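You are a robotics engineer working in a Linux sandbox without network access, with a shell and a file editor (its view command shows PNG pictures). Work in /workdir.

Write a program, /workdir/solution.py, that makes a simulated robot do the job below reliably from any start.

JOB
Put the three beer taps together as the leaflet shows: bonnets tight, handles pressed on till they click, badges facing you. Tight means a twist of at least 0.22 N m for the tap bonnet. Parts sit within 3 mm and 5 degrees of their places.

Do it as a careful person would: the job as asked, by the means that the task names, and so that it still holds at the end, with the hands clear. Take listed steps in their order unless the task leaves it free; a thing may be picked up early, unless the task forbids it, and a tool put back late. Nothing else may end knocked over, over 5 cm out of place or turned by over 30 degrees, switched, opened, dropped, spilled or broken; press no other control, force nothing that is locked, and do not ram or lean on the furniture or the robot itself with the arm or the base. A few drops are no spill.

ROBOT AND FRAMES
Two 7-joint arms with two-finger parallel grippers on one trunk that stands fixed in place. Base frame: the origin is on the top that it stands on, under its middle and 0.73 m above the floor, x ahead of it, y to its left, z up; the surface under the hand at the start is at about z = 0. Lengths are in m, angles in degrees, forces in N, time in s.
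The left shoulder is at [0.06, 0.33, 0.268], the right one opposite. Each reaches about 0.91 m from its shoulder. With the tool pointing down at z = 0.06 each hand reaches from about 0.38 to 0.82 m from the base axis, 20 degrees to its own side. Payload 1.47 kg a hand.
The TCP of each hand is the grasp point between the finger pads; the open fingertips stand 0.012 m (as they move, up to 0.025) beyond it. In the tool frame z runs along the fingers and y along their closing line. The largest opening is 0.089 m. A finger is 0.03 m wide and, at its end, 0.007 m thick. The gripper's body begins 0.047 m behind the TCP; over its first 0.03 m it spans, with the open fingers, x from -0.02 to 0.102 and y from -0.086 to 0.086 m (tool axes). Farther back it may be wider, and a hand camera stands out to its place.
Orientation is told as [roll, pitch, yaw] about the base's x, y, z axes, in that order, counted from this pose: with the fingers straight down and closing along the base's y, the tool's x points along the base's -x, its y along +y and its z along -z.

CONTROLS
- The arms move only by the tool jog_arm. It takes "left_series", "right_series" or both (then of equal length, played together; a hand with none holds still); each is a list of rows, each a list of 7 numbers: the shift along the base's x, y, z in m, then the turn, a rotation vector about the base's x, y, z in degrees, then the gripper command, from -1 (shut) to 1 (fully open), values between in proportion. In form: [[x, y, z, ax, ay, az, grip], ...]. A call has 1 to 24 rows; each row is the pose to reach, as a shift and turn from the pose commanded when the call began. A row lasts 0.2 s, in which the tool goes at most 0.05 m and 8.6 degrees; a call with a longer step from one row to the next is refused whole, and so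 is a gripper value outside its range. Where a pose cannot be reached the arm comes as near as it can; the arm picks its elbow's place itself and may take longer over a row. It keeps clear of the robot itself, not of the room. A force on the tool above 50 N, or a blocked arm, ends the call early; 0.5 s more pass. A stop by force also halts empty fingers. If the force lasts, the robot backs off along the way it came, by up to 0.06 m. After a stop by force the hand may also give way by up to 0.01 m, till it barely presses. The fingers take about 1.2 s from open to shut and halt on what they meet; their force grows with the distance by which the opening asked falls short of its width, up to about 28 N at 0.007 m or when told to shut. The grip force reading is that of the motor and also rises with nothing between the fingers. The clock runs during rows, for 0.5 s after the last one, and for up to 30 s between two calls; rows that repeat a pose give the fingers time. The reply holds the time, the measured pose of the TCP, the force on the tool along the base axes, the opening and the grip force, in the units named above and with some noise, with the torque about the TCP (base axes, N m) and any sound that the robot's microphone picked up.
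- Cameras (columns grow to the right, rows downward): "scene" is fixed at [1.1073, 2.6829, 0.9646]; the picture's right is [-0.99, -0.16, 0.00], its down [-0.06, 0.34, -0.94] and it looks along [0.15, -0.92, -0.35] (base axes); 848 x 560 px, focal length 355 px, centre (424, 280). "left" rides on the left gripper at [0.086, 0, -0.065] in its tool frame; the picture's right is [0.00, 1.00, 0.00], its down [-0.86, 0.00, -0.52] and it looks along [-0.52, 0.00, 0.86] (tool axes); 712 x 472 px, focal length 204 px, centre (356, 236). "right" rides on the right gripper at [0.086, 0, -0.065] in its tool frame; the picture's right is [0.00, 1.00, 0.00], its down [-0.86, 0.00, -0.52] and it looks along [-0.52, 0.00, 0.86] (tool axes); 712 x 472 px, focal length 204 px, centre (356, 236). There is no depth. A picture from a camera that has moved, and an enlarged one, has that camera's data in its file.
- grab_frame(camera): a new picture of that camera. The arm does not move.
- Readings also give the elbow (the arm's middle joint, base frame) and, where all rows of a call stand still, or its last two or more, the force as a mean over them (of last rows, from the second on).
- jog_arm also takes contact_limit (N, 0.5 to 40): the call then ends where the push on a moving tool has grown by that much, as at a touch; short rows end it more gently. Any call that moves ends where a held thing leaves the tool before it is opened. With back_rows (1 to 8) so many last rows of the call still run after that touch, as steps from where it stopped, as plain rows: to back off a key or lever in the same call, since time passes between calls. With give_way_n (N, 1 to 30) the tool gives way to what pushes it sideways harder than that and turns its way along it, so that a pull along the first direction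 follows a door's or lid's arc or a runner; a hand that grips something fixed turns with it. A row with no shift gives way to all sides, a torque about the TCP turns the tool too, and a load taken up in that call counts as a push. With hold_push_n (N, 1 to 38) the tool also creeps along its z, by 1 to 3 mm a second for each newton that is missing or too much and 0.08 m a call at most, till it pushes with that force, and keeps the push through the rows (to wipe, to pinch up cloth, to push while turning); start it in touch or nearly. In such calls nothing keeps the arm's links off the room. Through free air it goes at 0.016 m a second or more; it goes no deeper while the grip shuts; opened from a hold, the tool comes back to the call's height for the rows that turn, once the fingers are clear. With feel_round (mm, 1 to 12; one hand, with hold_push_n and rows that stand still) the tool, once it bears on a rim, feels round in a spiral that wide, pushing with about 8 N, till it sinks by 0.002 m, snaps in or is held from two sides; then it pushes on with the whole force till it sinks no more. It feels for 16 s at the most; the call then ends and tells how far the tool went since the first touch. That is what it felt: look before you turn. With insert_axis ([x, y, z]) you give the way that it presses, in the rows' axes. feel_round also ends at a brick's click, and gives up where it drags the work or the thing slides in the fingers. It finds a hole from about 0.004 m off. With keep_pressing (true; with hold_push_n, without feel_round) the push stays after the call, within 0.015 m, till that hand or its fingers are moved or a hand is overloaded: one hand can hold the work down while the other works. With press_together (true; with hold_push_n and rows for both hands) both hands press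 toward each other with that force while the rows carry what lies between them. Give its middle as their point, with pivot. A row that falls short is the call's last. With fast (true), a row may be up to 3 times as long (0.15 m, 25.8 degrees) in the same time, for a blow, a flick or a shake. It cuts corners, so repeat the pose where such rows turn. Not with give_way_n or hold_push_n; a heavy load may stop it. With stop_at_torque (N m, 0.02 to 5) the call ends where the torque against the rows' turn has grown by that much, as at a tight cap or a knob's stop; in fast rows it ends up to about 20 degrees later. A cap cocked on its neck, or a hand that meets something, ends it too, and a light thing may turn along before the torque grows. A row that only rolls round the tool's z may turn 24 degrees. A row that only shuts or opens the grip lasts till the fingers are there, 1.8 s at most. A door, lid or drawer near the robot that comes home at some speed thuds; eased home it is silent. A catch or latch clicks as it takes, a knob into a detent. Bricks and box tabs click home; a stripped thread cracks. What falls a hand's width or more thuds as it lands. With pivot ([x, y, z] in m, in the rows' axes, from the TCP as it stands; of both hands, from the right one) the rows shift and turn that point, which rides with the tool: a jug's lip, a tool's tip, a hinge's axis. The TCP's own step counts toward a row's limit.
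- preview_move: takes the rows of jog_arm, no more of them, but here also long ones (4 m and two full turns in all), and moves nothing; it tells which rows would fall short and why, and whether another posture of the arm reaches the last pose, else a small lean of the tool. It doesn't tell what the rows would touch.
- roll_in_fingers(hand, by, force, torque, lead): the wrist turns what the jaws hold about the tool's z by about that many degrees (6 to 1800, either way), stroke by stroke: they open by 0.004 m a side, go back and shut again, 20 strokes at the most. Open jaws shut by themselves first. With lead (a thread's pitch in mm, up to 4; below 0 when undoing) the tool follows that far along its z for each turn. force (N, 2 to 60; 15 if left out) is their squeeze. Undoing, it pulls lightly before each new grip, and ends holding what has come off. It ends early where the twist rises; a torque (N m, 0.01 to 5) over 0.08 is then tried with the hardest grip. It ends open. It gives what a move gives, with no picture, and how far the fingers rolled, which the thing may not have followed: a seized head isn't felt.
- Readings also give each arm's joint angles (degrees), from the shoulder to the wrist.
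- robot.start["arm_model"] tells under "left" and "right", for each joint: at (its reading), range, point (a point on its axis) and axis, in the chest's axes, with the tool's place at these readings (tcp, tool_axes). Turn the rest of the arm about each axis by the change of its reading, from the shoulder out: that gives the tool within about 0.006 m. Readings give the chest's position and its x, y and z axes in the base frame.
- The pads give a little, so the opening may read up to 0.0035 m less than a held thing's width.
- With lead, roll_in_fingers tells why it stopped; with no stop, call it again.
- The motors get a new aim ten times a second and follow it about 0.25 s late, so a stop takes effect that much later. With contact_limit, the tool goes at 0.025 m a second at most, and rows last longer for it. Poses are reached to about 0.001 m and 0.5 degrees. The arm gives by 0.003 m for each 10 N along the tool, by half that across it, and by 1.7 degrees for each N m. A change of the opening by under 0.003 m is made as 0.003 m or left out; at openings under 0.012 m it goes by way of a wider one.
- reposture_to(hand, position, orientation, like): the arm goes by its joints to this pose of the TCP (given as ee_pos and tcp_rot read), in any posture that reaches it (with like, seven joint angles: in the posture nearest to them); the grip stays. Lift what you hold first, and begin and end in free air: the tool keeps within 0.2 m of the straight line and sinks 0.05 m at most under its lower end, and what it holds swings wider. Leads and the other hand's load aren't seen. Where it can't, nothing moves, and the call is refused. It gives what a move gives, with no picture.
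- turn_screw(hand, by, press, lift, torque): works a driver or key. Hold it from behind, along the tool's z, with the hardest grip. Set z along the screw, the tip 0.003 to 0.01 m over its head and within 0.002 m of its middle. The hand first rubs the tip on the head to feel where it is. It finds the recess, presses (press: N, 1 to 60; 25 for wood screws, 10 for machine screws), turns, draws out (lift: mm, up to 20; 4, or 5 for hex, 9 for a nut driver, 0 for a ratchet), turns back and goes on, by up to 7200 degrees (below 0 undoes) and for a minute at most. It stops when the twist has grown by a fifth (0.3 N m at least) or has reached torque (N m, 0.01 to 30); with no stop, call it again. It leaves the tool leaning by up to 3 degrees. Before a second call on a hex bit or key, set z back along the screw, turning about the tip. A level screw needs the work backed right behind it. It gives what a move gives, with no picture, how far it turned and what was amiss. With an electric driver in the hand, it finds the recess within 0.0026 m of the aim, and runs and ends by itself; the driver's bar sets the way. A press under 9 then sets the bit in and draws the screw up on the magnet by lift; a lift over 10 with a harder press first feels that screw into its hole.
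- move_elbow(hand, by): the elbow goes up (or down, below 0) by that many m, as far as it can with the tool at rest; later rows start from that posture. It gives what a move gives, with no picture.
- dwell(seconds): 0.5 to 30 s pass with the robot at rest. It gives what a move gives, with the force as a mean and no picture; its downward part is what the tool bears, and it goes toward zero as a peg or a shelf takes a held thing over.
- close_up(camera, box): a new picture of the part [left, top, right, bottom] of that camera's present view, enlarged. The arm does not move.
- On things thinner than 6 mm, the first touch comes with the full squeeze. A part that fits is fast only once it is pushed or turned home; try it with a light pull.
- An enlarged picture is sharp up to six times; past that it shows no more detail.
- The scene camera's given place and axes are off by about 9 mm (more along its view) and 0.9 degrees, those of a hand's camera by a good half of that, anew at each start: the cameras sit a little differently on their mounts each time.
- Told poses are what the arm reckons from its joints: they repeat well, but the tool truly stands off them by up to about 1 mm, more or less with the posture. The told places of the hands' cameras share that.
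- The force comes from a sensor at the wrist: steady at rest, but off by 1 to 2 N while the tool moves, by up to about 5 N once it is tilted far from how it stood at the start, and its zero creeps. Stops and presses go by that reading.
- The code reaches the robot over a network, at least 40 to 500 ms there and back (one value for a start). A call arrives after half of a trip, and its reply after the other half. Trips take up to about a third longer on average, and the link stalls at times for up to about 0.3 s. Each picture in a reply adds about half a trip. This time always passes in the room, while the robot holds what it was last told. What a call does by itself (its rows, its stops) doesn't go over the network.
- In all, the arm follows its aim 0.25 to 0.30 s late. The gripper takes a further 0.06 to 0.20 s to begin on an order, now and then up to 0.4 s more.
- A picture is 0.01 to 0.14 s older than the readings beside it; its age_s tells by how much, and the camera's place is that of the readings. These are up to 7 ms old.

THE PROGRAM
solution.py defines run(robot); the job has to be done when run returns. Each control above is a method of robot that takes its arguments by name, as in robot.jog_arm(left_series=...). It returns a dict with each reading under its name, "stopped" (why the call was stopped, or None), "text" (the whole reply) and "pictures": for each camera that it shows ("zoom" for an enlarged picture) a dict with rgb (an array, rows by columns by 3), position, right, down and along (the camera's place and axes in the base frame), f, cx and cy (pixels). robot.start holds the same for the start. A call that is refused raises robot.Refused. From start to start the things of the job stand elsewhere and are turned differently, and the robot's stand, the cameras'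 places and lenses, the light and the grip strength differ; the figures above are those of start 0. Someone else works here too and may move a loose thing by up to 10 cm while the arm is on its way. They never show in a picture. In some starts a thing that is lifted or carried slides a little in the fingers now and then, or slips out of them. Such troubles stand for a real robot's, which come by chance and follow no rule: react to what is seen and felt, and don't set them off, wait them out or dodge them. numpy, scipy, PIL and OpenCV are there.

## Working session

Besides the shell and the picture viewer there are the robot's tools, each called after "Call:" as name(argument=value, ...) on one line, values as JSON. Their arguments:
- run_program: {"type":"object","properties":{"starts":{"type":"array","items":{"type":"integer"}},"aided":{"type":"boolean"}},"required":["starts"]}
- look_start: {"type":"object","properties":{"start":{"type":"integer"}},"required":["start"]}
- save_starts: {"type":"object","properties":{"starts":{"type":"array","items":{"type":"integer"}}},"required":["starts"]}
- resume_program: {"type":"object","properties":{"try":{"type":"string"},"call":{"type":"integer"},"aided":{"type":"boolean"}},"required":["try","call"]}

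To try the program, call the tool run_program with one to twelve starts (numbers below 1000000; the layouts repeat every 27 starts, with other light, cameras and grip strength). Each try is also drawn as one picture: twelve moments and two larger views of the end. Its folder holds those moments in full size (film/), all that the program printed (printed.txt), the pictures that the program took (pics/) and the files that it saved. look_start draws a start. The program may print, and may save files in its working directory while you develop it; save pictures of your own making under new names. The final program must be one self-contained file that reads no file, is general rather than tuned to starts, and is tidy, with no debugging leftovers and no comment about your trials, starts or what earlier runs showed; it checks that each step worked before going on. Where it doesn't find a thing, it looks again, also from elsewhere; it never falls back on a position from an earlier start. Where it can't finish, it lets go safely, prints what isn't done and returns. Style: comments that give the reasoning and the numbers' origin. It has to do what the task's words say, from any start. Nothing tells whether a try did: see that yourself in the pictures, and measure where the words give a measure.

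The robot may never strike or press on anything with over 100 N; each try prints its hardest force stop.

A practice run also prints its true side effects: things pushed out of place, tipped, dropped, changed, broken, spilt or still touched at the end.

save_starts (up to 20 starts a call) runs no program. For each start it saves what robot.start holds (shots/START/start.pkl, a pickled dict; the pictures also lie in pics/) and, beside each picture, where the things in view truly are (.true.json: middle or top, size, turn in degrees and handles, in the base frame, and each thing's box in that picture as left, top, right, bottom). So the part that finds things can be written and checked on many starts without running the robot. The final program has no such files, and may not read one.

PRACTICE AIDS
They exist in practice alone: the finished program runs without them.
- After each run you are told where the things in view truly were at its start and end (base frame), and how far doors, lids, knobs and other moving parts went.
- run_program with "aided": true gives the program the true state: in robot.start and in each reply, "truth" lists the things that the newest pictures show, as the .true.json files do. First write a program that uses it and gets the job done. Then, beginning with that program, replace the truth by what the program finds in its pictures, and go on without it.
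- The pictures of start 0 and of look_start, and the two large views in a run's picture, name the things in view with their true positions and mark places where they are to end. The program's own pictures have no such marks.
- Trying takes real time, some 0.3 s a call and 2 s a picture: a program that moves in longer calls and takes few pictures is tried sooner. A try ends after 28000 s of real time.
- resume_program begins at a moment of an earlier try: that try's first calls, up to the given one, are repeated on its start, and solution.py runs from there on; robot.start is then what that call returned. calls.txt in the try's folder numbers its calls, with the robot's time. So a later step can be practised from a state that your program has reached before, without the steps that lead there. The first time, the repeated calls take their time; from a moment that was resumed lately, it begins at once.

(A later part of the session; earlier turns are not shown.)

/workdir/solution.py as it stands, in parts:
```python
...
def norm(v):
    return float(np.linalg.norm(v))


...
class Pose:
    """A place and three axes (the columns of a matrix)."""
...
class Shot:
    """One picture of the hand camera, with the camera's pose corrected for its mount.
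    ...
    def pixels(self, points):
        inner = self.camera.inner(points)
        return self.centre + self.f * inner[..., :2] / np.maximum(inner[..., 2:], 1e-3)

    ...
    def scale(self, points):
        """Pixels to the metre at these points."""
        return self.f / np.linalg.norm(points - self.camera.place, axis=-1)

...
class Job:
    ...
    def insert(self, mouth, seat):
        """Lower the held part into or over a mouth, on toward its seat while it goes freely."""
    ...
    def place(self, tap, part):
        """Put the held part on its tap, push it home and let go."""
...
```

View /tmp/handles.png

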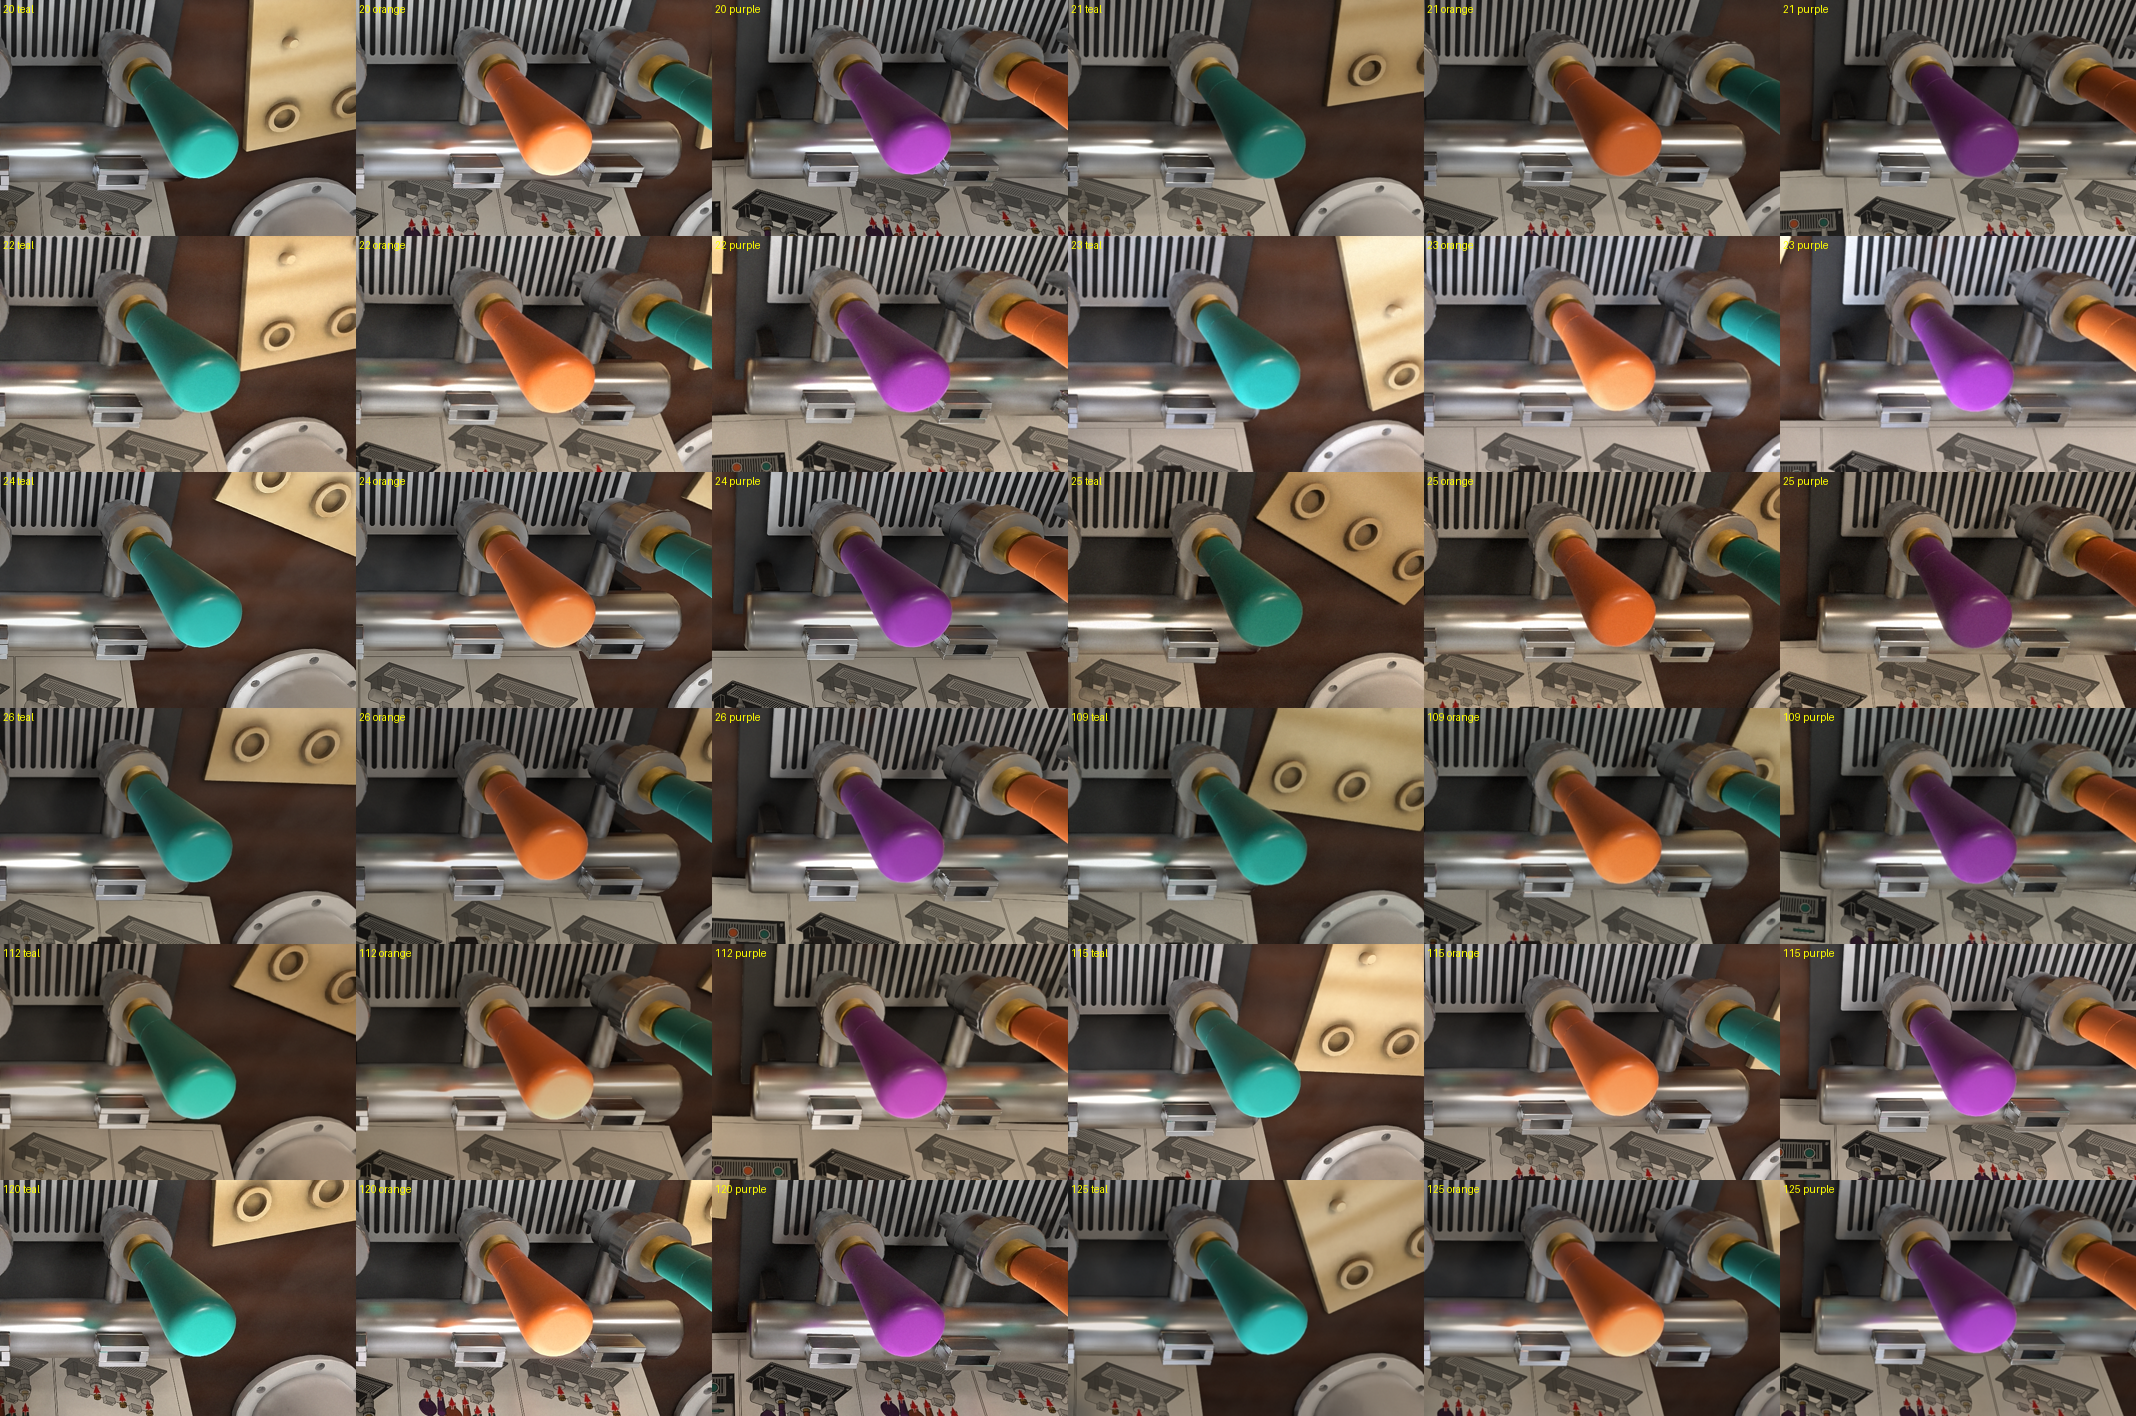

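```bash
cd /workdir && cat > /tmp/stems.py <<'EOF'
import sys,glob,os,json
import numpy as np
from PIL import Image, ImageDraw
sys.path.insert(0,'/workdir'); sys.dont_write_bytecode=True
from solution import *
def load(f):
    d=json.load(open(f[:-4]+'.json')); d['rgb']=np.array(Image.open(f).convert('RGB')); return Shot(d,Pose(np.zeros(3)))
num=lambda f:int(os.path.basename(f).split('_')[0])
zs=sorted(glob.glob(f'runs/{sys.argv[1]}/pics/*_zoom.png'),key=num)
rows=[]
for y in (.55,.64,.73):
    hits=[]
    for f in zs:
        sh=load(f); aim=np.array([.26,y,.133])
        if norm(sh.pixels(aim)-sh.size/2)<90 and abs(sh.camera.place[1]-y)>.05 and 5000<sh.scale(aim)<6800: hits.append(f)
    rows.append(hits)
n=max(map(len,rows)); W,H=300,199
M=Image.new('RGB',(W*n,H*3))
for r,hits in enumerate(rows):
    for c,f in enumerate(hits):
        im=Image.open(f).convert('RGB').resize((W,H)); ImageDraw.Draw(im).text((3,3),f'tap {r} pic {num(f)}',fill='yellow'); M.paste(im,(c*W,r*H))
M.save('/tmp/stems.png'); print(M.size)
EOF
python3 /tmp/stems.py 036_start120
```

```text
(1200, 597)
```

View /tmp/stems.png

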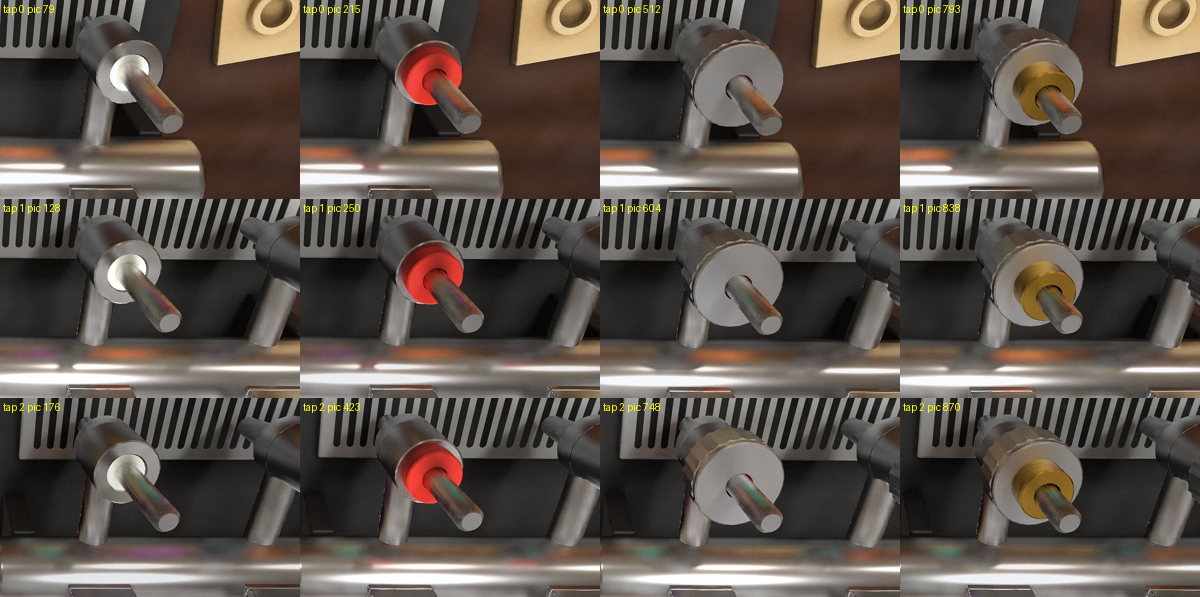

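Call:
run_program(starts=[128,131,133,134,138,141,143,149,151,4711,700001,999983])

```text
start 128: the program ran to its end; ended at 1711 s after 1049 calls; force stops 0; side effects: none; picture: runs/037_start128/film.png
truly, at the start (base frame, m): tap piston middle [0.215, 0.281, 0.047], turned 104.0 degrees; red seal middle [0.279, 0.297, 0.013], turned 104.0 degrees; brass collar middle [0.323, 0.848, 0.014], turned 95.0 degrees; teal badge middle [0.382, 0.744, 0.048], turned 99.0 degrees; tap piston middle [0.202, 0.335, 0.047], turned 104.0 degrees; red seal middle [0.266, 0.35, 0.013], turned 104.0 degrees; brass collar middle [0.319, 0.903, 0.014], turned 95.0 degrees; orange badge middle [0.41, 0.566, 0.048], turned 99.0 degrees; tap piston middle [0.189, 0.388, 0.047], turned 104.0 degrees; red seal middle [0.252, 0.403, 0.013], turned 104.0 degrees; brass collar middle [0.314, 0.958, 0.014], turned 95.0 degrees; purple badge middle [0.396, 0.655, 0.048], turned 99.0 degrees; tap bonnet middle [0.34, 0.306, 0.019], turned 104.0 degrees; teal tap handle middle [0.253, 0.898, 0.049], turned 95.0 degrees; tap bonnet middle [0.326, 0.365, 0.019], turned 104.0 degrees; orange tap handle middle [0.248, 0.953, 0.049], turned 95.0 degrees
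truly, at the end (base frame, m): brass collar middle [0.261, 0.731, 0.124], turned 76.0 degrees; teal badge middle [0.19, 0.55, 0.14], turned 90.0 degrees; brass collar middle [0.261, 0.64, 0.124], turned 75.0 degrees; orange badge middle [0.19, 0.64, 0.14], turned 90.0 degrees; tap piston middle [0.26, 0.73, 0.114], turned 102.0 degrees; purple badge middle [0.19, 0.73, 0.14], turned 90.0 degrees; teal tap handle middle [0.261, 0.55, 0.172], turned 39.0 degrees; tap bonnet middle [0.26, 0.73, 0.108], turned 108.0 degrees; orange tap handle middle [0.26, 0.64, 0.172], turned 36.0 degrees; tap bonnet middle [0.26, 0.64, 0.107], turned 142.0 degrees; purple tap handle middle [0.26, 0.73, 0.172], turned -133.0 degrees; leaflet middle [0.05, 0.695, 0.133], turned 92.0 degrees; teal t-shirt middle [0.295, -0.132, 0.026], its own corners (two of the hem, then the upper outer ends) [[0.35, -0.109, 0.006], [0.325, -0.156, 0.002], [0.286, -0.098, 0.001], [0.297, -0.278, 0.007]], the middle of its top edge [0.256, -0.17, 0.002], 21% lying open; handle board middle [0.286, 0.9, 0.009], turned 94.0 degrees; regatta trophy middle [-0.15, 0.842, 0.429], turned 90.0 degrees; badge rest middle [0.396, 0.655, 0.01], turned 99.0 degrees
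handle of the right tap: the part left the fingers
All three taps are put together.

start 131: the program ran to its end; ended at 1826 s after 1075 calls; force stops 0; side effects: none; picture: runs/037_start131/film.png
truly, at the start (base frame, m): tap piston middle [0.225, 0.241, 0.047], turned 117.0 degrees; red seal middle [0.283, 0.27, 0.013], turned 117.0 degrees; brass collar middle [0.271, 0.841, 0.014], turned 66.0 degrees; teal badge middle [0.384, 0.724, 0.048], turned 97.0 degrees; tap piston middle [0.2, 0.29, 0.047], turned 117.0 degrees; red seal middle [0.258, 0.319, 0.013], turned 117.0 degrees; brass collar middle [0.294, 0.892, 0.014], turned 66.0 degrees; orange badge middle [0.407, 0.545, 0.048], turned 97.0 degrees; tap piston middle [0.175, 0.339, 0.047], turned 117.0 degrees; red seal middle [0.233, 0.368, 0.013], turned 117.0 degrees; brass collar middle [0.316, 0.942, 0.014], turned 66.0 degrees; purple badge middle [0.395, 0.634, 0.048], turned 97.0 degrees; tap bonnet middle [0.341, 0.294, 0.019], turned 117.0 degrees; teal tap handle middle [0.233, 0.918, 0.049], turned 66.0 degrees; tap bonnet middle [0.313, 0.348, 0.019], turned 117.0 degrees; orange tap handle middle [0.256, 0.969, 0.049], turned 66.0 degrees
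truly, at the end (base frame, m): brass collar middle [0.26, 0.73, 0.124], turned 74.0 degrees; teal badge middle [0.191, 0.551, 0.14], turned 90.0 degrees; brass collar middle [0.261, 0.64, 0.124], turned 74.0 degrees; orange badge middle [0.19, 0.64, 0.14], turned 90.0 degrees; purple badge middle [0.19, 0.729, 0.14], turned 90.0 degrees; tap bonnet middle [0.26, 0.64, 0.108], turned 142.0 degrees; orange tap handle middle [0.26, 0.639, 0.172], turned 8.0 degrees; tap bonnet middle [0.26, 0.73, 0.108], turned 118.0 degrees; purple tap handle middle [0.26, 0.73, 0.172], turned 8.0 degrees; leaflet middle [0.025, 0.678, 0.133], turned 90.0 degrees; teal t-shirt middle [0.295, -0.132, 0.026], its own corners (two of the hem, then the upper outer ends) [[0.35, -0.109, 0.006], [0.325, -0.156, 0.002], [0.286, -0.098, 0.001], [0.297, -0.278, 0.007]], the middle of its top edge [0.256, -0.17, 0.002], 21% lying open; handle board middle [0.264, 0.905, 0.009], turned 66.0 degrees; regatta trophy middle [-0.15, 0.842, 0.429], turned 90.0 degrees; badge rest middle [0.395, 0.634, 0.01], turned 97.0 degrees; folded teal t-shirt middle [0.305, -0.467, 0.031], turned 91.0 degrees
A badge lies where the fingers cannot get at it.
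All three taps are put together.

start 133: the program ran to its end; ended at 1356 s after 869 calls; force stops 0; side effects: none; picture: runs/037_start133/film.png
truly, at the start (base frame, m): tap piston middle [0.214, 0.35, 0.047], turned 63.0 degrees; red seal middle [0.272, 0.32, 0.013], turned 63.0 degrees; brass collar middle [0.327, 0.838, 0.014], turned 62.0 degrees; teal badge middle [0.424, 0.733, 0.048], turned 90.0 degrees; tap piston middle [0.239, 0.399, 0.047], turned 63.0 degrees; red seal middle [0.297, 0.369, 0.013], turned 63.0 degrees; brass collar middle [0.353, 0.886, 0.014], turned 62.0 degrees; orange badge middle [0.423, 0.553, 0.048], turned 90.0 degrees; tap piston middle [0.264, 0.448, 0.047], turned 63.0 degrees; red seal middle [0.322, 0.418, 0.013], turned 63.0 degrees; brass collar middle [0.379, 0.935, 0.014], turned 62.0 degrees; purple badge middle [0.423, 0.643, 0.048], turned 90.0 degrees; tap bonnet middle [0.324, 0.287, 0.019], turned 63.0 degrees; teal tap handle middle [0.295, 0.918, 0.049], turned 62.0 degrees; tap bonnet middle [0.352, 0.341, 0.019], turned 63.0 degrees; orange tap handle middle [0.321, 0.966, 0.049], turned 62.0 degrees
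truly, at the end (base frame, m): tap piston middle [0.26, 0.73, 0.114], turned 70.0 degrees; red seal middle [0.261, 0.731, 0.11], turned 79.0 degrees; brass collar middle [0.261, 0.731, 0.124], turned 74.0 degrees; teal badge middle [0.191, 0.551, 0.14], turned 90.0 degrees; tap piston middle [0.26, 0.64, 0.114], turned 56.0 degrees; red seal middle [0.261, 0.64, 0.11], turned 68.0 degrees; brass collar middle [0.261, 0.64, 0.124], turned 74.0 degrees; orange badge middle [0.19, 0.641, 0.14], turned 90.0 degrees; tap piston middle [0.26, 0.55, 0.114], turned 48.0 degrees; red seal middle [0.26, 0.55, 0.11], turned 60.0 degrees; brass collar middle [0.26, 0.55, 0.124], turned 45.0 degrees; purple badge middle [0.191, 0.73, 0.14], turned 90.0 degrees; tap bonnet middle [0.26, 0.73, 0.108], turned 89.0 degrees; teal tap handle middle [0.261, 0.551, 0.172], turned 8.0 degrees; tap bonnet middle [0.26, 0.64, 0.108], turned 50.0 degrees; orange tap handle middle [0.261, 0.64, 0.172], turned 9.0 degrees
All three taps are put together.

start 134: the program ran to its end; ended at 1243 s after 919 calls; force stops 0; side effects: none; picture: runs/037_start134/film.png
truly, at the start (base frame, m): tap piston middle [0.257, 0.325, 0.047], turned 88.0 degrees; red seal middle [0.322, 0.324, 0.013], turned 88.0 degrees; brass collar middle [0.387, 0.813, 0.014], turned 75.0 degrees; teal badge middle [0.383, 0.699, 0.048], turned 80.0 degrees; tap piston middle [0.259, 0.38, 0.047], turned 88.0 degrees; red seal middle [0.324, 0.379, 0.013], turned 88.0 degrees; orange badge middle [0.352, 0.522, 0.048], turned 80.0 degrees; tap piston middle [0.261, 0.435, 0.047], turned 88.0 degrees; red seal middle [0.326, 0.434, 0.013], turned 88.0 degrees; purple badge middle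 [0.368, 0.611, 0.048], turned 80.0 degrees; tap bonnet middle [0.384, 0.316, 0.019], turned 88.0 degrees; teal tap handle middle [0.337, 0.884, 0.049], turned 75.0 degrees; tap bonnet middle [0.386, 0.377, 0.019], turned 88.0 degrees; orange tap handle middle [0.352, 0.937, 0.049], turned 75.0 degrees; tap bonnet middle [0.388, 0.437, 0.019], turned 88.0 degrees; purple tap handle middle [0.323, 0.831, 0.049], turned 75.0 degrees
truly, at the end (base frame, m): tap piston middle [0.26, 0.73, 0.114], turned 105.0 degrees; red seal middle [0.26, 0.73, 0.11], turned 104.0 degrees; brass collar middle [0.26, 0.73, 0.124], turned 64.0 degrees; teal badge middle [0.19, 0.55, 0.14], turned 90.0 degrees; tap piston middle [0.261, 0.64, 0.114], turned 89.0 degrees; red seal middle [0.261, 0.64, 0.11], turned 93.0 degrees; brass collar middle [0.261, 0.64, 0.124], turned 63.0 degrees; orange badge middle [0.19, 0.64, 0.14], turned 90.0 degrees; tap piston middle [0.261, 0.55, 0.114], turned 89.0 degrees; red seal middle [0.261, 0.551, 0.11], turned 80.0 degrees; purple badge middle [0.19, 0.73, 0.14], turned 90.0 degrees; tap bonnet middle [0.26, 0.73, 0.108], turned 116.0 degrees; teal tap handle middle [0.262, 0.551, 0.172], turned 27.0 degrees; tap bonnet middle [0.26, 0.64, 0.107], turned 135.0 degrees; orange tap handle middle [0.261, 0.64, 0.172], turned 26.0 degrees; tap bonnet middle [0.26, 0.55, 0.107], turned 146.0 degrees
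All three taps are put together.

start 138: the program ran to its end; ended at 1701 s after 1063 calls; force stops 0; side effects: font collar on the floor; picture: runs/037_start138/film.png
truly, at the start (base frame, m): tap piston middle [0.232, 0.248, 0.047], turned 121.0 degrees; red seal middle [0.288, 0.281, 0.013], turned 121.0 degrees; brass collar middle [0.32, 0.866, 0.014], turned 100.0 degrees; teal badge middle [0.419, 0.7, 0.048], turned 80.0 degrees; tap piston middle [0.204, 0.295, 0.047], turned 121.0 degrees; red seal middle [0.259, 0.329, 0.013], turned 121.0 degrees; brass collar middle [0.31, 0.921, 0.014], turned 100.0 degrees; orange badge middle [0.389, 0.523, 0.048], turned 80.0 degrees; tap piston middle [0.175, 0.342, 0.047], turned 121.0 degrees; red seal middle [0.231, 0.376, 0.013], turned 121.0 degrees; brass collar middle [0.301, 0.975, 0.014], turned 100.0 degrees; purple badge middle [0.404, 0.611, 0.048], turned 80.0 degrees; tap bonnet middle [0.344, 0.308, 0.019], turned 121.0 degrees; teal tap handle middle [0.245, 0.91, 0.049], turned 100.0 degrees; tap bonnet middle [0.313, 0.36, 0.019], turned 121.0 degrees; orange tap handle middle [0.236, 0.964, 0.049], turned 100.0 degrees
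truly, at the end (base frame, m): teal badge middle [0.19, 0.55, 0.14], turned 90.0 degrees; tap piston middle [0.26, 0.64, 0.114], turned 149.0 degrees; brass collar middle [0.26, 0.639, 0.124], turned 63.0 degrees; orange badge middle [0.19, 0.641, 0.14], turned 90.0 degrees; tap piston middle [0.261, 0.73, 0.114], turned 130.0 degrees; purple badge middle [0.404, 0.611, 0.048], turned 80.0 degrees; teal tap handle middle [0.262, 0.55, 0.172], turned 43.0 degrees; tap bonnet middle [0.26, 0.64, 0.108], turned 146.0 degrees; orange tap handle middle [0.26, 0.64, 0.172], turned 40.0 degrees; tap bonnet middle [0.26, 0.73, 0.108], turned 108.0 degrees; purple tap handle middle [0.254, 0.855, 0.049], turned 100.0 degrees; leaflet middle [0.062, 0.698, 0.133], turned 89.0 degrees; teal t-shirt middle [0.295, -0.132, 0.026], its own corners (two of the hem, then the upper outer ends) [[0.35, -0.109, 0.006], [0.325, -0.156, 0.002], [0.286, -0.098, 0.001], [0.297, -0.278, 0.007]], the middle of its top edge [0.256, -0.17, 0.002], 21% lying open; badge rest middle [0.404, 0.611, 0.01], turned 80.0 degrees; regatta trophy middle [-0.15, 0.842, 0.429], turned 90.0 degrees; folded teal t-shirt middle [0.305, -0.467, 0.031], turned 91.0 degrees
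seal of the left tap: the part left the fingers
collar of the right tap: the part left the fingers
Not done on the right tap: collar, handle, badge.

start 141: the program ran to its end; ended at 1146 s after 848 calls; force stops 0; side effects: none; picture: runs/037_start141/film.png
truly, at the start (base frame, m): tap piston middle [0.237, 0.284, 0.047], turned 105.0 degrees; red seal middle [0.299, 0.302, 0.013], turned 105.0 degrees; brass collar middle [0.358, 0.823, 0.014], turned 74.0 degrees; teal badge middle [0.368, 0.727, 0.048], turned 97.0 degrees; tap piston middle [0.222, 0.337, 0.047], turned 105.0 degrees; red seal middle [0.285, 0.355, 0.013], turned 105.0 degrees; brass collar middle [0.373, 0.876, 0.014], turned 74.0 degrees; orange badge middle [0.388, 0.548, 0.048], turned 97.0 degrees; tap piston middle [0.207, 0.39, 0.047], turned 105.0 degrees; red seal middle [0.27, 0.408, 0.013], turned 105.0 degrees; purple badge middle [0.378, 0.638, 0.048], turned 97.0 degrees; tap bonnet middle [0.36, 0.313, 0.019], turned 105.0 degrees; teal tap handle middle [0.309, 0.894, 0.049], turned 74.0 degrees; tap bonnet middle [0.344, 0.371, 0.019], turned 105.0 degrees; orange tap handle middle [0.324, 0.947, 0.049], turned 74.0 degrees; tap bonnet middle [0.328, 0.429, 0.019], turned 105.0 degrees
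truly, at the end (base frame, m): tap piston middle [0.26, 0.55, 0.114], turned 135.0 degrees; red seal middle [0.261, 0.55, 0.11], turned 127.0 degrees; brass collar middle [0.261, 0.73, 0.124], turned 91.0 degrees; teal badge middle [0.19, 0.551, 0.14], turned 90.0 degrees; tap piston middle [0.26, 0.641, 0.113], turned 117.0 degrees; red seal middle [0.26, 0.64, 0.11], turned 114.0 degrees; brass collar middle [0.26, 0.64, 0.124], turned 75.0 degrees; orange badge middle [0.19, 0.641, 0.14], turned 90.0 degrees; tap piston middle [0.261, 0.731, 0.113], turned 99.0 degrees; red seal middle [0.261, 0.731, 0.11], turned 100.0 degrees; brass collar middle [0.261, 0.551, 0.124], turned 43.0 degrees; purple badge middle [0.19, 0.73, 0.14], turned 90.0 degrees; tap bonnet middle [0.26, 0.55, 0.108], turned 141.0 degrees; teal tap handle middle [0.261, 0.55, 0.172], turned 23.0 degrees; tap bonnet middle [0.26, 0.64, 0.107], turned 114.0 degrees; orange tap handle middle [0.26, 0.641, 0.172], turned 23.0 degrees
All three taps are put together.

start 143: the program ran to its end; ended at 1231 s after 893 calls; force stops 0; side effects: none; picture: runs/037_start143/film.png
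truly, at the start (base frame, m): tap piston middle [0.184, 0.347, 0.047], turned 62.0 degrees; red seal middle [0.241, 0.316, 0.013], turned 62.0 degrees; brass collar middle [0.383, 0.858, 0.014], turned 96.0 degrees; teal badge middle [0.37, 0.732, 0.048], turned 88.0 degrees; tap piston middle [0.21, 0.395, 0.047], turned 62.0 degrees; red seal middle [0.267, 0.365, 0.013], turned 62.0 degrees; brass collar middle [0.377, 0.913, 0.014], turned 96.0 degrees; orange badge middle [0.363, 0.552, 0.048], turned 88.0 degrees; tap piston middle [0.235, 0.444, 0.047], turned 62.0 degrees; red seal middle [0.293, 0.413, 0.013], turned 62.0 degrees; brass collar middle [0.371, 0.967, 0.014], turned 96.0 degrees; purple badge middle [0.367, 0.642, 0.048], turned 88.0 degrees; tap bonnet middle [0.293, 0.282, 0.019], turned 62.0 degrees; teal tap handle middle [0.311, 0.906, 0.049], turned 96.0 degrees; tap bonnet middle [0.322, 0.336, 0.019], turned 62.0 degrees; orange tap handle middle [0.306, 0.961, 0.049], turned 96.0 degrees
truly, at the end (base frame, m): tap piston middle [0.26, 0.73, 0.114], turned 70.0 degrees; red seal middle [0.261, 0.73, 0.11], turned -10.0 degrees; brass collar middle [0.261, 0.731, 0.124], turned 70.0 degrees; teal badge middle [0.191, 0.55, 0.14], turned 90.0 degrees; tap piston middle [0.26, 0.64, 0.114], turned 40.0 degrees; red seal middle [0.26, 0.641, 0.11], turned 68.0 degrees; brass collar middle [0.261, 0.64, 0.124], turned 65.0 degrees; orange badge middle [0.19, 0.64, 0.14], turned 90.0 degrees; tap piston middle [0.26, 0.55, 0.114], turned 45.0 degrees; red seal middle [0.261, 0.55, 0.11], turned 48.0 degrees; brass collar middle [0.26, 0.55, 0.124], turned 46.0 degrees; purple badge middle [0.19, 0.73, 0.14], turned 90.0 degrees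; tap bonnet middle [0.26, 0.73, 0.108], turned -11.0 degrees; teal tap handle middle [0.261, 0.551, 0.172], turned 44.0 degrees; tap bonnet middle [0.26, 0.64, 0.108], turned 51.0 degrees; orange tap handle middle [0.26, 0.641, 0.172], turned 42.0 degrees
seal of the right tap: the fingers met something on their way to the seal
All three taps are put together.

start 149: the program ran to its end; ended at 1310 s after 874 calls; force stops 0; side effects: none; picture: runs/037_start149/film.png
truly, at the start (base frame, m): tap piston middle [0.216, 0.271, 0.047], turned 111.0 degrees; red seal middle [0.277, 0.294, 0.013], turned 111.0 degrees; brass collar middle [0.28, 0.864, 0.014], turned 87.0 degrees; teal badge middle [0.38, 0.784, 0.048], turned 95.0 degrees; tap piston middle [0.197, 0.322, 0.047], turned 111.0 degrees; red seal middle [0.257, 0.345, 0.013], turned 111.0 degrees; brass collar middle [0.283, 0.919, 0.014], turned 87.0 degrees; orange badge middle [0.396, 0.605, 0.048], turned 95.0 degrees; tap piston middle [0.177, 0.373, 0.047], turned 111.0 degrees; red seal middle [0.238, 0.397, 0.013], turned 111.0 degrees; brass collar middle [0.286, 0.974, 0.014], turned 87.0 degrees; purple badge middle [0.388, 0.695, 0.048], turned 95.0 degrees; tap bonnet middle [0.337, 0.311, 0.019], turned 111.0 degrees; teal tap handle middle [0.217, 0.923, 0.049], turned 87.0 degrees; tap bonnet middle [0.315, 0.367, 0.019], turned 111.0 degrees; orange tap handle middle [0.221, 0.978, 0.049], turned 87.0 degrees
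truly, at the end (base frame, m): tap piston middle [0.26, 0.55, 0.114], turned 147.0 degrees; red seal middle [0.261, 0.551, 0.11], turned 134.0 degrees; brass collar middle [0.261, 0.73, 0.124], turned 72.0 degrees; teal badge middle [0.191, 0.551, 0.14], turned 90.0 degrees; tap piston middle [0.261, 0.64, 0.114], turned 130.0 degrees; red seal middle [0.261, 0.64, 0.11], turned 121.0 degrees; brass collar middle [0.261, 0.64, 0.124], turned 63.0 degrees; orange badge middle [0.19, 0.64, 0.14], turned 90.0 degrees; tap piston middle [0.261, 0.73, 0.113], turned 106.0 degrees; red seal middle [0.261, 0.731, 0.11], turned 104.0 degrees; brass collar middle [0.261, 0.55, 0.124], turned 45.0 degrees; purple badge middle [0.19, 0.73, 0.14], turned 90.0 degrees; tap bonnet middle [0.26, 0.55, 0.107], turned 146.0 degrees; teal tap handle middle [0.261, 0.551, 0.172], turned 27.0 degrees; tap bonnet middle [0.26, 0.64, 0.108], turned 138.0 degrees; orange tap handle middle [0.261, 0.64, 0.172], turned 25.0 degrees
All three taps are put together.

start 151: the program ran to its end; ended at 1188 s after 902 calls; force stops 0; side effects: none; picture: runs/037_start151/film.png
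truly, at the start (base frame, m): tap piston middle [0.217, 0.244, 0.047], turned 114.0 degrees; red seal middle [0.277, 0.27, 0.013], turned 114.0 degrees; teal badge middle [0.419, 0.724, 0.048], turned 84.0 degrees; tap piston middle [0.195, 0.294, 0.047], turned 114.0 degrees; red seal middle [0.255, 0.32, 0.013], turned 114.0 degrees; brass collar middle [0.32, 0.891, 0.014], turned 102.0 degrees; orange badge middle [0.4, 0.545, 0.048], turned 84.0 degrees; tap piston middle [0.173, 0.344, 0.047], turned 114.0 degrees; red seal middle [0.233, 0.371, 0.013], turned 114.0 degrees; brass collar middle [0.309, 0.945, 0.014], turned 102.0 degrees; purple badge middle [0.409, 0.635, 0.048], turned 84.0 degrees; tap bonnet middle [0.336, 0.29, 0.019], turned 114.0 degrees; teal tap handle middle [0.256, 0.878, 0.049], turned 102.0 degrees; tap bonnet middle [0.312, 0.345, 0.019], turned 114.0 degrees; orange tap handle middle [0.245, 0.932, 0.049], turned 102.0 degrees; tap bonnet middle [0.287, 0.4, 0.019], turned 114.0 degrees
truly, at the end (base frame, m): tap piston middle [0.26, 0.55, 0.114], turned 158.0 degrees; red seal middle [0.26, 0.55, 0.11], turned 144.0 degrees; brass collar middle [0.261, 0.73, 0.124], turned 71.0 degrees; teal badge middle [0.191, 0.55, 0.14], turned 90.0 degrees; tap piston middle [0.261, 0.64, 0.114], turned 143.0 degrees; red seal middle [0.261, 0.64, 0.11], turned 132.0 degrees; brass collar middle [0.261, 0.64, 0.124], turned 67.0 degrees; orange badge middle [0.19, 0.64, 0.14], turned 90.0 degrees; tap piston middle [0.261, 0.73, 0.114], turned 120.0 degrees; red seal middle [0.261, 0.73, 0.11], turned 105.0 degrees; brass collar middle [0.26, 0.55, 0.124], turned 44.0 degrees; purple badge middle [0.19, 0.73, 0.14], turned 90.0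 degrees; tap bonnet middle [0.26, 0.55, 0.107], turned 139.0 degrees; teal tap handle middle [0.26, 0.55, 0.172], turned 31.0 degrees; tap bonnet middle [0.26, 0.64, 0.108], turned 120.0 degrees; orange tap handle middle [0.261, 0.64, 0.172], turned 44.0 degrees
collar of the left tap: the part left the fingers
All three taps are put together.

start 4711: the program ran to its end; ended at 1174 s after 883 calls; force stops 0; side effects: none; picture: runs/037_start4711/film.png
truly, at the start (base frame, m): tap piston middle [0.222, 0.276, 0.047], turned 92.0 degrees; red seal middle [0.287, 0.278, 0.013], turned 92.0 degrees; teal badge middle [0.404, 0.683, 0.048], turned 69.0 degrees; tap piston middle [0.22, 0.331, 0.047], turned 92.0 degrees; red seal middle [0.285, 0.333, 0.013], turned 92.0 degrees; brass collar middle [0.336, 0.894, 0.014], turned 102.0 degrees; orange badge middle [0.341, 0.515, 0.048], turned 69.0 degrees; tap piston middle [0.218, 0.386, 0.047], turned 92.0 degrees; red seal middle [0.283, 0.388, 0.013], turned 92.0 degrees; brass collar middle [0.325, 0.948, 0.014], turned 102.0 degrees; purple badge middle [0.373, 0.599, 0.048], turned 69.0 degrees; tap bonnet middle [0.349, 0.274, 0.019], turned 92.0 degrees; teal tap handle middle [0.272, 0.881, 0.049], turned 102.0 degrees; tap bonnet middle [0.347, 0.335, 0.019], turned 92.0 degrees; orange tap handle middle [0.261, 0.934, 0.049], turned 102.0 degrees; tap bonnet middle [0.345, 0.395, 0.019], turned 92.0 degrees
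truly, at the end (base frame, m): tap piston middle [0.261, 0.55, 0.114], turned 126.0 degrees; red seal middle [0.261, 0.55, 0.11], turned 119.0 degrees; brass collar middle [0.261, 0.73, 0.124], turned 71.0 degrees; teal badge middle [0.19, 0.551, 0.14], turned 90.0 degrees; tap piston middle [0.26, 0.73, 0.114], turned 106.0 degrees; red seal middle [0.261, 0.73, 0.11], turned 105.0 degrees; brass collar middle [0.261, 0.64, 0.124], turned 68.0 degrees; orange badge middle [0.191, 0.64, 0.14], turned 90.0 degrees; tap piston middle [0.261, 0.64, 0.114], turned 87.0 degrees; red seal middle [0.261, 0.64, 0.11], turned 91.0 degrees; brass collar middle [0.261, 0.551, 0.124], turned 50.0 degrees; purple badge middle [0.19, 0.73, 0.14], turned 90.0 degrees; tap bonnet middle [0.26, 0.55, 0.107], turned 130.0 degrees; teal tap handle middle [0.261, 0.55, 0.172], turned 33.0 degrees; tap bonnet middle [0.26, 0.73, 0.107], turned 108.0 degrees; orange tap handle middle [0.261, 0.64, 0.172], turned 45.0 degrees
All three taps are put together.

start 700001: the program ran to its end; ended at 1429 s after 866 calls; force stops 0; side effects: none; picture: runs/037_start700001/film.png
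truly, at the start (base frame, m): tap piston middle [0.257, 0.325, 0.047], turned 88.0 degrees; red seal middle [0.322, 0.324, 0.013], turned 88.0 degrees; brass collar middle [0.387, 0.813, 0.014], turned 75.0 degrees; teal badge middle [0.383, 0.699, 0.048], turned 80.0 degrees; tap piston middle [0.259, 0.38, 0.047], turned 88.0 degrees; red seal middle [0.324, 0.379, 0.013], turned 88.0 degrees; orange badge middle [0.352, 0.522, 0.048], turned 80.0 degrees; tap piston middle [0.261, 0.435, 0.047], turned 88.0 degrees; red seal middle [0.326, 0.434, 0.013], turned 88.0 degrees; purple badge middle [0.368, 0.611, 0.048], turned 80.0 degrees; tap bonnet middle [0.384, 0.316, 0.019], turned 88.0 degrees; teal tap handle middle [0.337, 0.884, 0.049], turned 75.0 degrees; tap bonnet middle [0.386, 0.377, 0.019], turned 88.0 degrees; orange tap handle middle [0.352, 0.937, 0.049], turned 75.0 degrees; tap bonnet middle [0.388, 0.437, 0.019], turned 88.0 degrees; purple tap handle middle [0.323, 0.831, 0.049], turned 75.0 degrees
truly, at the end (base frame, m): tap piston middle [0.261, 0.73, 0.114], turned 105.0 degrees; red seal middle [0.261, 0.731, 0.11], turned 105.0 degrees; brass collar middle [0.261, 0.731, 0.124], turned 64.0 degrees; teal badge middle [0.19, 0.551, 0.14], turned 90.0 degrees; tap piston middle [0.26, 0.64, 0.114], turned 90.0 degrees; red seal middle [0.26, 0.64, 0.11], turned 93.0 degrees; brass collar middle [0.26, 0.64, 0.124], turned 76.0 degrees; orange badge middle [0.19, 0.64, 0.14], turned 91.0 degrees; tap piston middle [0.26, 0.55, 0.114], turned 91.0 degrees; red seal middle [0.261, 0.55, 0.11], turned 81.0 degrees; brass collar middle [0.26, 0.55, 0.124], turned 46.0 degrees; purple badge middle [0.19, 0.729, 0.14], turned 90.0 degrees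; tap bonnet middle [0.26, 0.73, 0.107], turned 109.0 degrees; teal tap handle middle [0.261, 0.551, 0.172], turned 27.0 degrees; tap bonnet middle [0.26, 0.64, 0.108], turned 144.0 degrees; orange tap handle middle [0.26, 0.64, 0.172], turned 26.0 degrees
All three taps are put together.

start 999983: the program ran to its end; ended at 1498 s after 888 calls; force stops 0; side effects: none; picture: runs/037_start999983/film.png
truly, at the start (base frame, m): tap piston middle [0.263, 0.281, 0.047], turned 109.0 degrees; red seal middle [0.325, 0.302, 0.013], turned 109.0 degrees; brass collar middle [0.325, 0.824, 0.014], turned 90.0 degrees; teal badge middle [0.396, 0.729, 0.048], turned 81.0 degrees; tap piston middle [0.245, 0.333, 0.047], turned 109.0 degrees; red seal middle [0.307, 0.354, 0.013], turned 109.0 degrees; brass collar middle [0.325, 0.879, 0.014], turned 90.0 degrees; orange badge middle [0.369, 0.551, 0.048], turned 81.0 degrees; tap piston middle [0.227, 0.385, 0.047], turned 109.0 degrees; red seal middle [0.289, 0.406, 0.013], turned 109.0 degrees; brass collar middle [0.325, 0.934, 0.014], turned 90.0 degrees; purple badge middle [0.382, 0.64, 0.048], turned 81.0 degrees; tap bonnet middle [0.385, 0.317, 0.019], turned 109.0 degrees; teal tap handle middle [0.259, 0.879, 0.049], turned 90.0 degrees; tap bonnet middle [0.365, 0.374, 0.019], turned 109.0 degrees; orange tap handle middle [0.259, 0.934, 0.049], turned 90.0 degrees
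truly, at the end (base frame, m): tap piston middle [0.26, 0.55, 0.114], turned 138.0 degrees; red seal middle [0.261, 0.55, 0.11], turned 130.0 degrees; brass collar middle [0.26, 0.73, 0.124], turned 74.0 degrees; teal badge middle [0.19, 0.55, 0.14], turned 90.0 degrees; tap piston middle [0.26, 0.64, 0.114], turned 124.0 degrees; red seal middle [0.261, 0.641, 0.11], turned 118.0 degrees; brass collar middle [0.261, 0.641, 0.124], turned 71.0 degrees; orange badge middle [0.19, 0.64, 0.14], turned 90.0 degrees; tap piston middle [0.26, 0.73, 0.114], turned 106.0 degrees; red seal middle [0.26, 0.73, 0.11], turned 104.0 degrees; brass collar middle [0.261, 0.55, 0.124], turned 53.0 degrees; purple badge middle [0.19, 0.73, 0.14], turned 90.0 degrees; tap bonnet middle [0.26, 0.55, 0.107], turned 142.0 degrees; teal tap handle middle [0.262, 0.551, 0.172], turned 35.0 degrees; tap bonnet middle [0.26, 0.64, 0.107], turned 144.0 degrees; orange tap handle middle [0.261, 0.64, 0.172], turned 33.0 degrees
collar of the right tap: the part left the fingers
All three taps are put together.
```

```bash
cd /workdir && cat > /tmp/sheet.py <<'EOF'
import sys,glob,os
from PIL import Image, ImageDraw
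run,a,b=sys.argv[1],int(sys.argv[2]),int(sys.argv[3]); n=int(sys.argv[4]) if len(sys.argv)>4 else 6
num=lambda f:int(os.path.basename(f).split('_')[0])
fs=[f for f in sorted(glob.glob(f'runs/{run}/pics/*.png'),key=num) if a<=num(f)<=b]
W=1800//n; H=W*472//712
M=Image.new('RGB',(W*n,H*((len(fs)+n-1)//n)))
for i,f in enumerate(fs):
    im=Image.open(f).convert('RGB').resize((W,H)); ImageDraw.Draw(im).text((3,3),os.path.basename(f),fill='yellow'); M.paste(im,(i%n*W,i//n*H))
M.save('/tmp/sheet.png'); print(len(fs),M.size)
EOF
for s in 138 131 143; do echo "## $s"; ls runs/037_start$s/pics | grep png | sort -n | sed 's/_zoom.png//; s/_left.png/W/' | tr '\n' ' ' | cut -c1-900; echo; done
```

```text
## 138
000W 000_right.png 000_scene.png 002W 005W 007W 010W 013W 016W 019W 022W 024W 027 029 030W 033 034W 036 037W 041 043 047 053 055 061 074 099 101 105 108 113 123 136 139 143 146 152 169 193 195 199 202 208 226W 229W 232W 234W 236W 239W 242W 244W 246W 250 253 255 258 266 291 293 295 298 302 304 308 318 348 350 354 356 360 368 397 401 406 409 413 425 445 448 453 456 460 470 537 540 543 545 549 562 629 632 636 638 643 650 719 721 724 726 730 740 759 762 766 769 773 781 792 794 798 801 805 820W 823W 826W 828W 830W 832W 835W 837W 839W 843 846 849 851 855 857 859 861 865 867 869 872 876 878 880 883 892 894 898 904 907 909 912 916 919 922 924 928 930 932 935 938 940 942 945 947 950 952 954 958 961 963 965 968 970 979 981 985 1009 1011 1014 1016 1020 1045 1047 1051 1053 1056 1062 1080 1082 1084 1089 1091 1094 1099 1118 1122 1124 

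## 131
000W 000_right.png 000_scene.png 002W 005W 007W 010W 013W 016W 019W 022W 024W 027 029 030W 032 034W 036 037W 041 043 046 048 052 056 058 061 064 067 070 074 076 078 083 085 088 091 098 100 104 115 135 139 144 146 151 164 173 175 178 182 186 198 221 225 229 232 238 248 259 261 264 266 272 285 314 317 321 325 329 340 351 354 358 361 367 377 452 455 458 460 464 475 546 549 553 555 560 573 648 650 653 655 659 667 678 681 687 689 693 703 711 713 717 719 724 731 739 741 744 746 750 775 777 780 782 786 809 811 815 818 822 846 848 853 855 857 859 862 864 866 869 872 874 876 882W 885W 888W 890W 892W 894W 897W 899W 901W 907 909 911 913 918 920 922 924 931 934 939 943 946 948 950 959 961 964 966 970 972 975 977 984 991 998 1001 1004 1007 1013 1034 1036 1038 1043 1045 1047 1050 1052 1055 1060 1083 1086 1088 1093 1095 1098 1103 1130 1133 1135 

## 143
000W 000_right.png 000_scene.png 002W 005W 007W 009W 013W 015W 019W 021W 024W 027 029 030W 032 033W 036 037W 040 043 047 051 053 057 068 094 097 100 102 108 121 145 149 152 155 160 174 197 199 205 207 211 221 234 237 240 242 246 257 270 273 278 281 286 295 297 302 315 327 329 332 336 340 348 421 424 429 431 436 447 522 525 529 532 535 537 540 543 546 550 558 636 638 642 644 648 659 670 672 676 678 682 692 700 702 706 708 712 721 732 734 737 739 743 762 764 767 770 774 796 798 802 804 808 830 832 836 838 841 846 862 864 866 870 872 875 880 898 901 903 907 909 912 917 945 948 950 
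```

```bash
cd /workdir && python3 /tmp/sheet.py 037_start138 792 851 5 && cp /tmp/sheet.png /tmp/s138.png && python3 /tmp/sheet.py 037_start131 844 1005 8 && cp /tmp/sheet.png /tmp/s131.png; python3 - <<'EOF'
import json,glob
for n in (798,801,805,820): 
    f=glob.glob(f'/workdir/runs/037_start138/pics/{n}_*.json')[0]; print(n,json.load(open(f))['position'])
EOF
sed -n 750,775p runs/037_start138/calls.txt | tr '\n' ';'
```

```text
18 (1800, 952)
50 (1800, 1043)
798 [0.3536, 0.9747, 0.1821]
801 [0.3802, 0.9083, 0.1894]
805 [0.3905, 0.9158, 0.1294]
820 [0.2445, 0.7347, 0.3956]
750 1171.8 s close_up;751 1173.9 s jog_arm;752 1175.1 s jog_arm;753 1176.3 s jog_arm;754 1178.3 s jog_arm;755 1180.1 s jog_arm;756 1181.5 s jog_arm;757 1182.7 s jog_arm;758 1185.3 s jog_arm;759 1186.9 s jog_arm;760 1188.9 s jog_arm;761 1191.5 s jog_arm;762 1194.1 s jog_arm;763 1196.7 s jog_arm;764 1196.9 s grab_frame;765 1199.3 s jog_arm;766 1201.5 s jog_arm;767 1201.7 s grab_frame;768 1204.0 s jog_arm;769 1206.2 s jog_arm;770 1206.4 s grab_frame;771 1208.3 s jog_arm;772 1208.6 s grab_frame;773 1211.3 s jog_arm;774 1211.6 s grab_frame;775 1213.6 s jog_arm;
```

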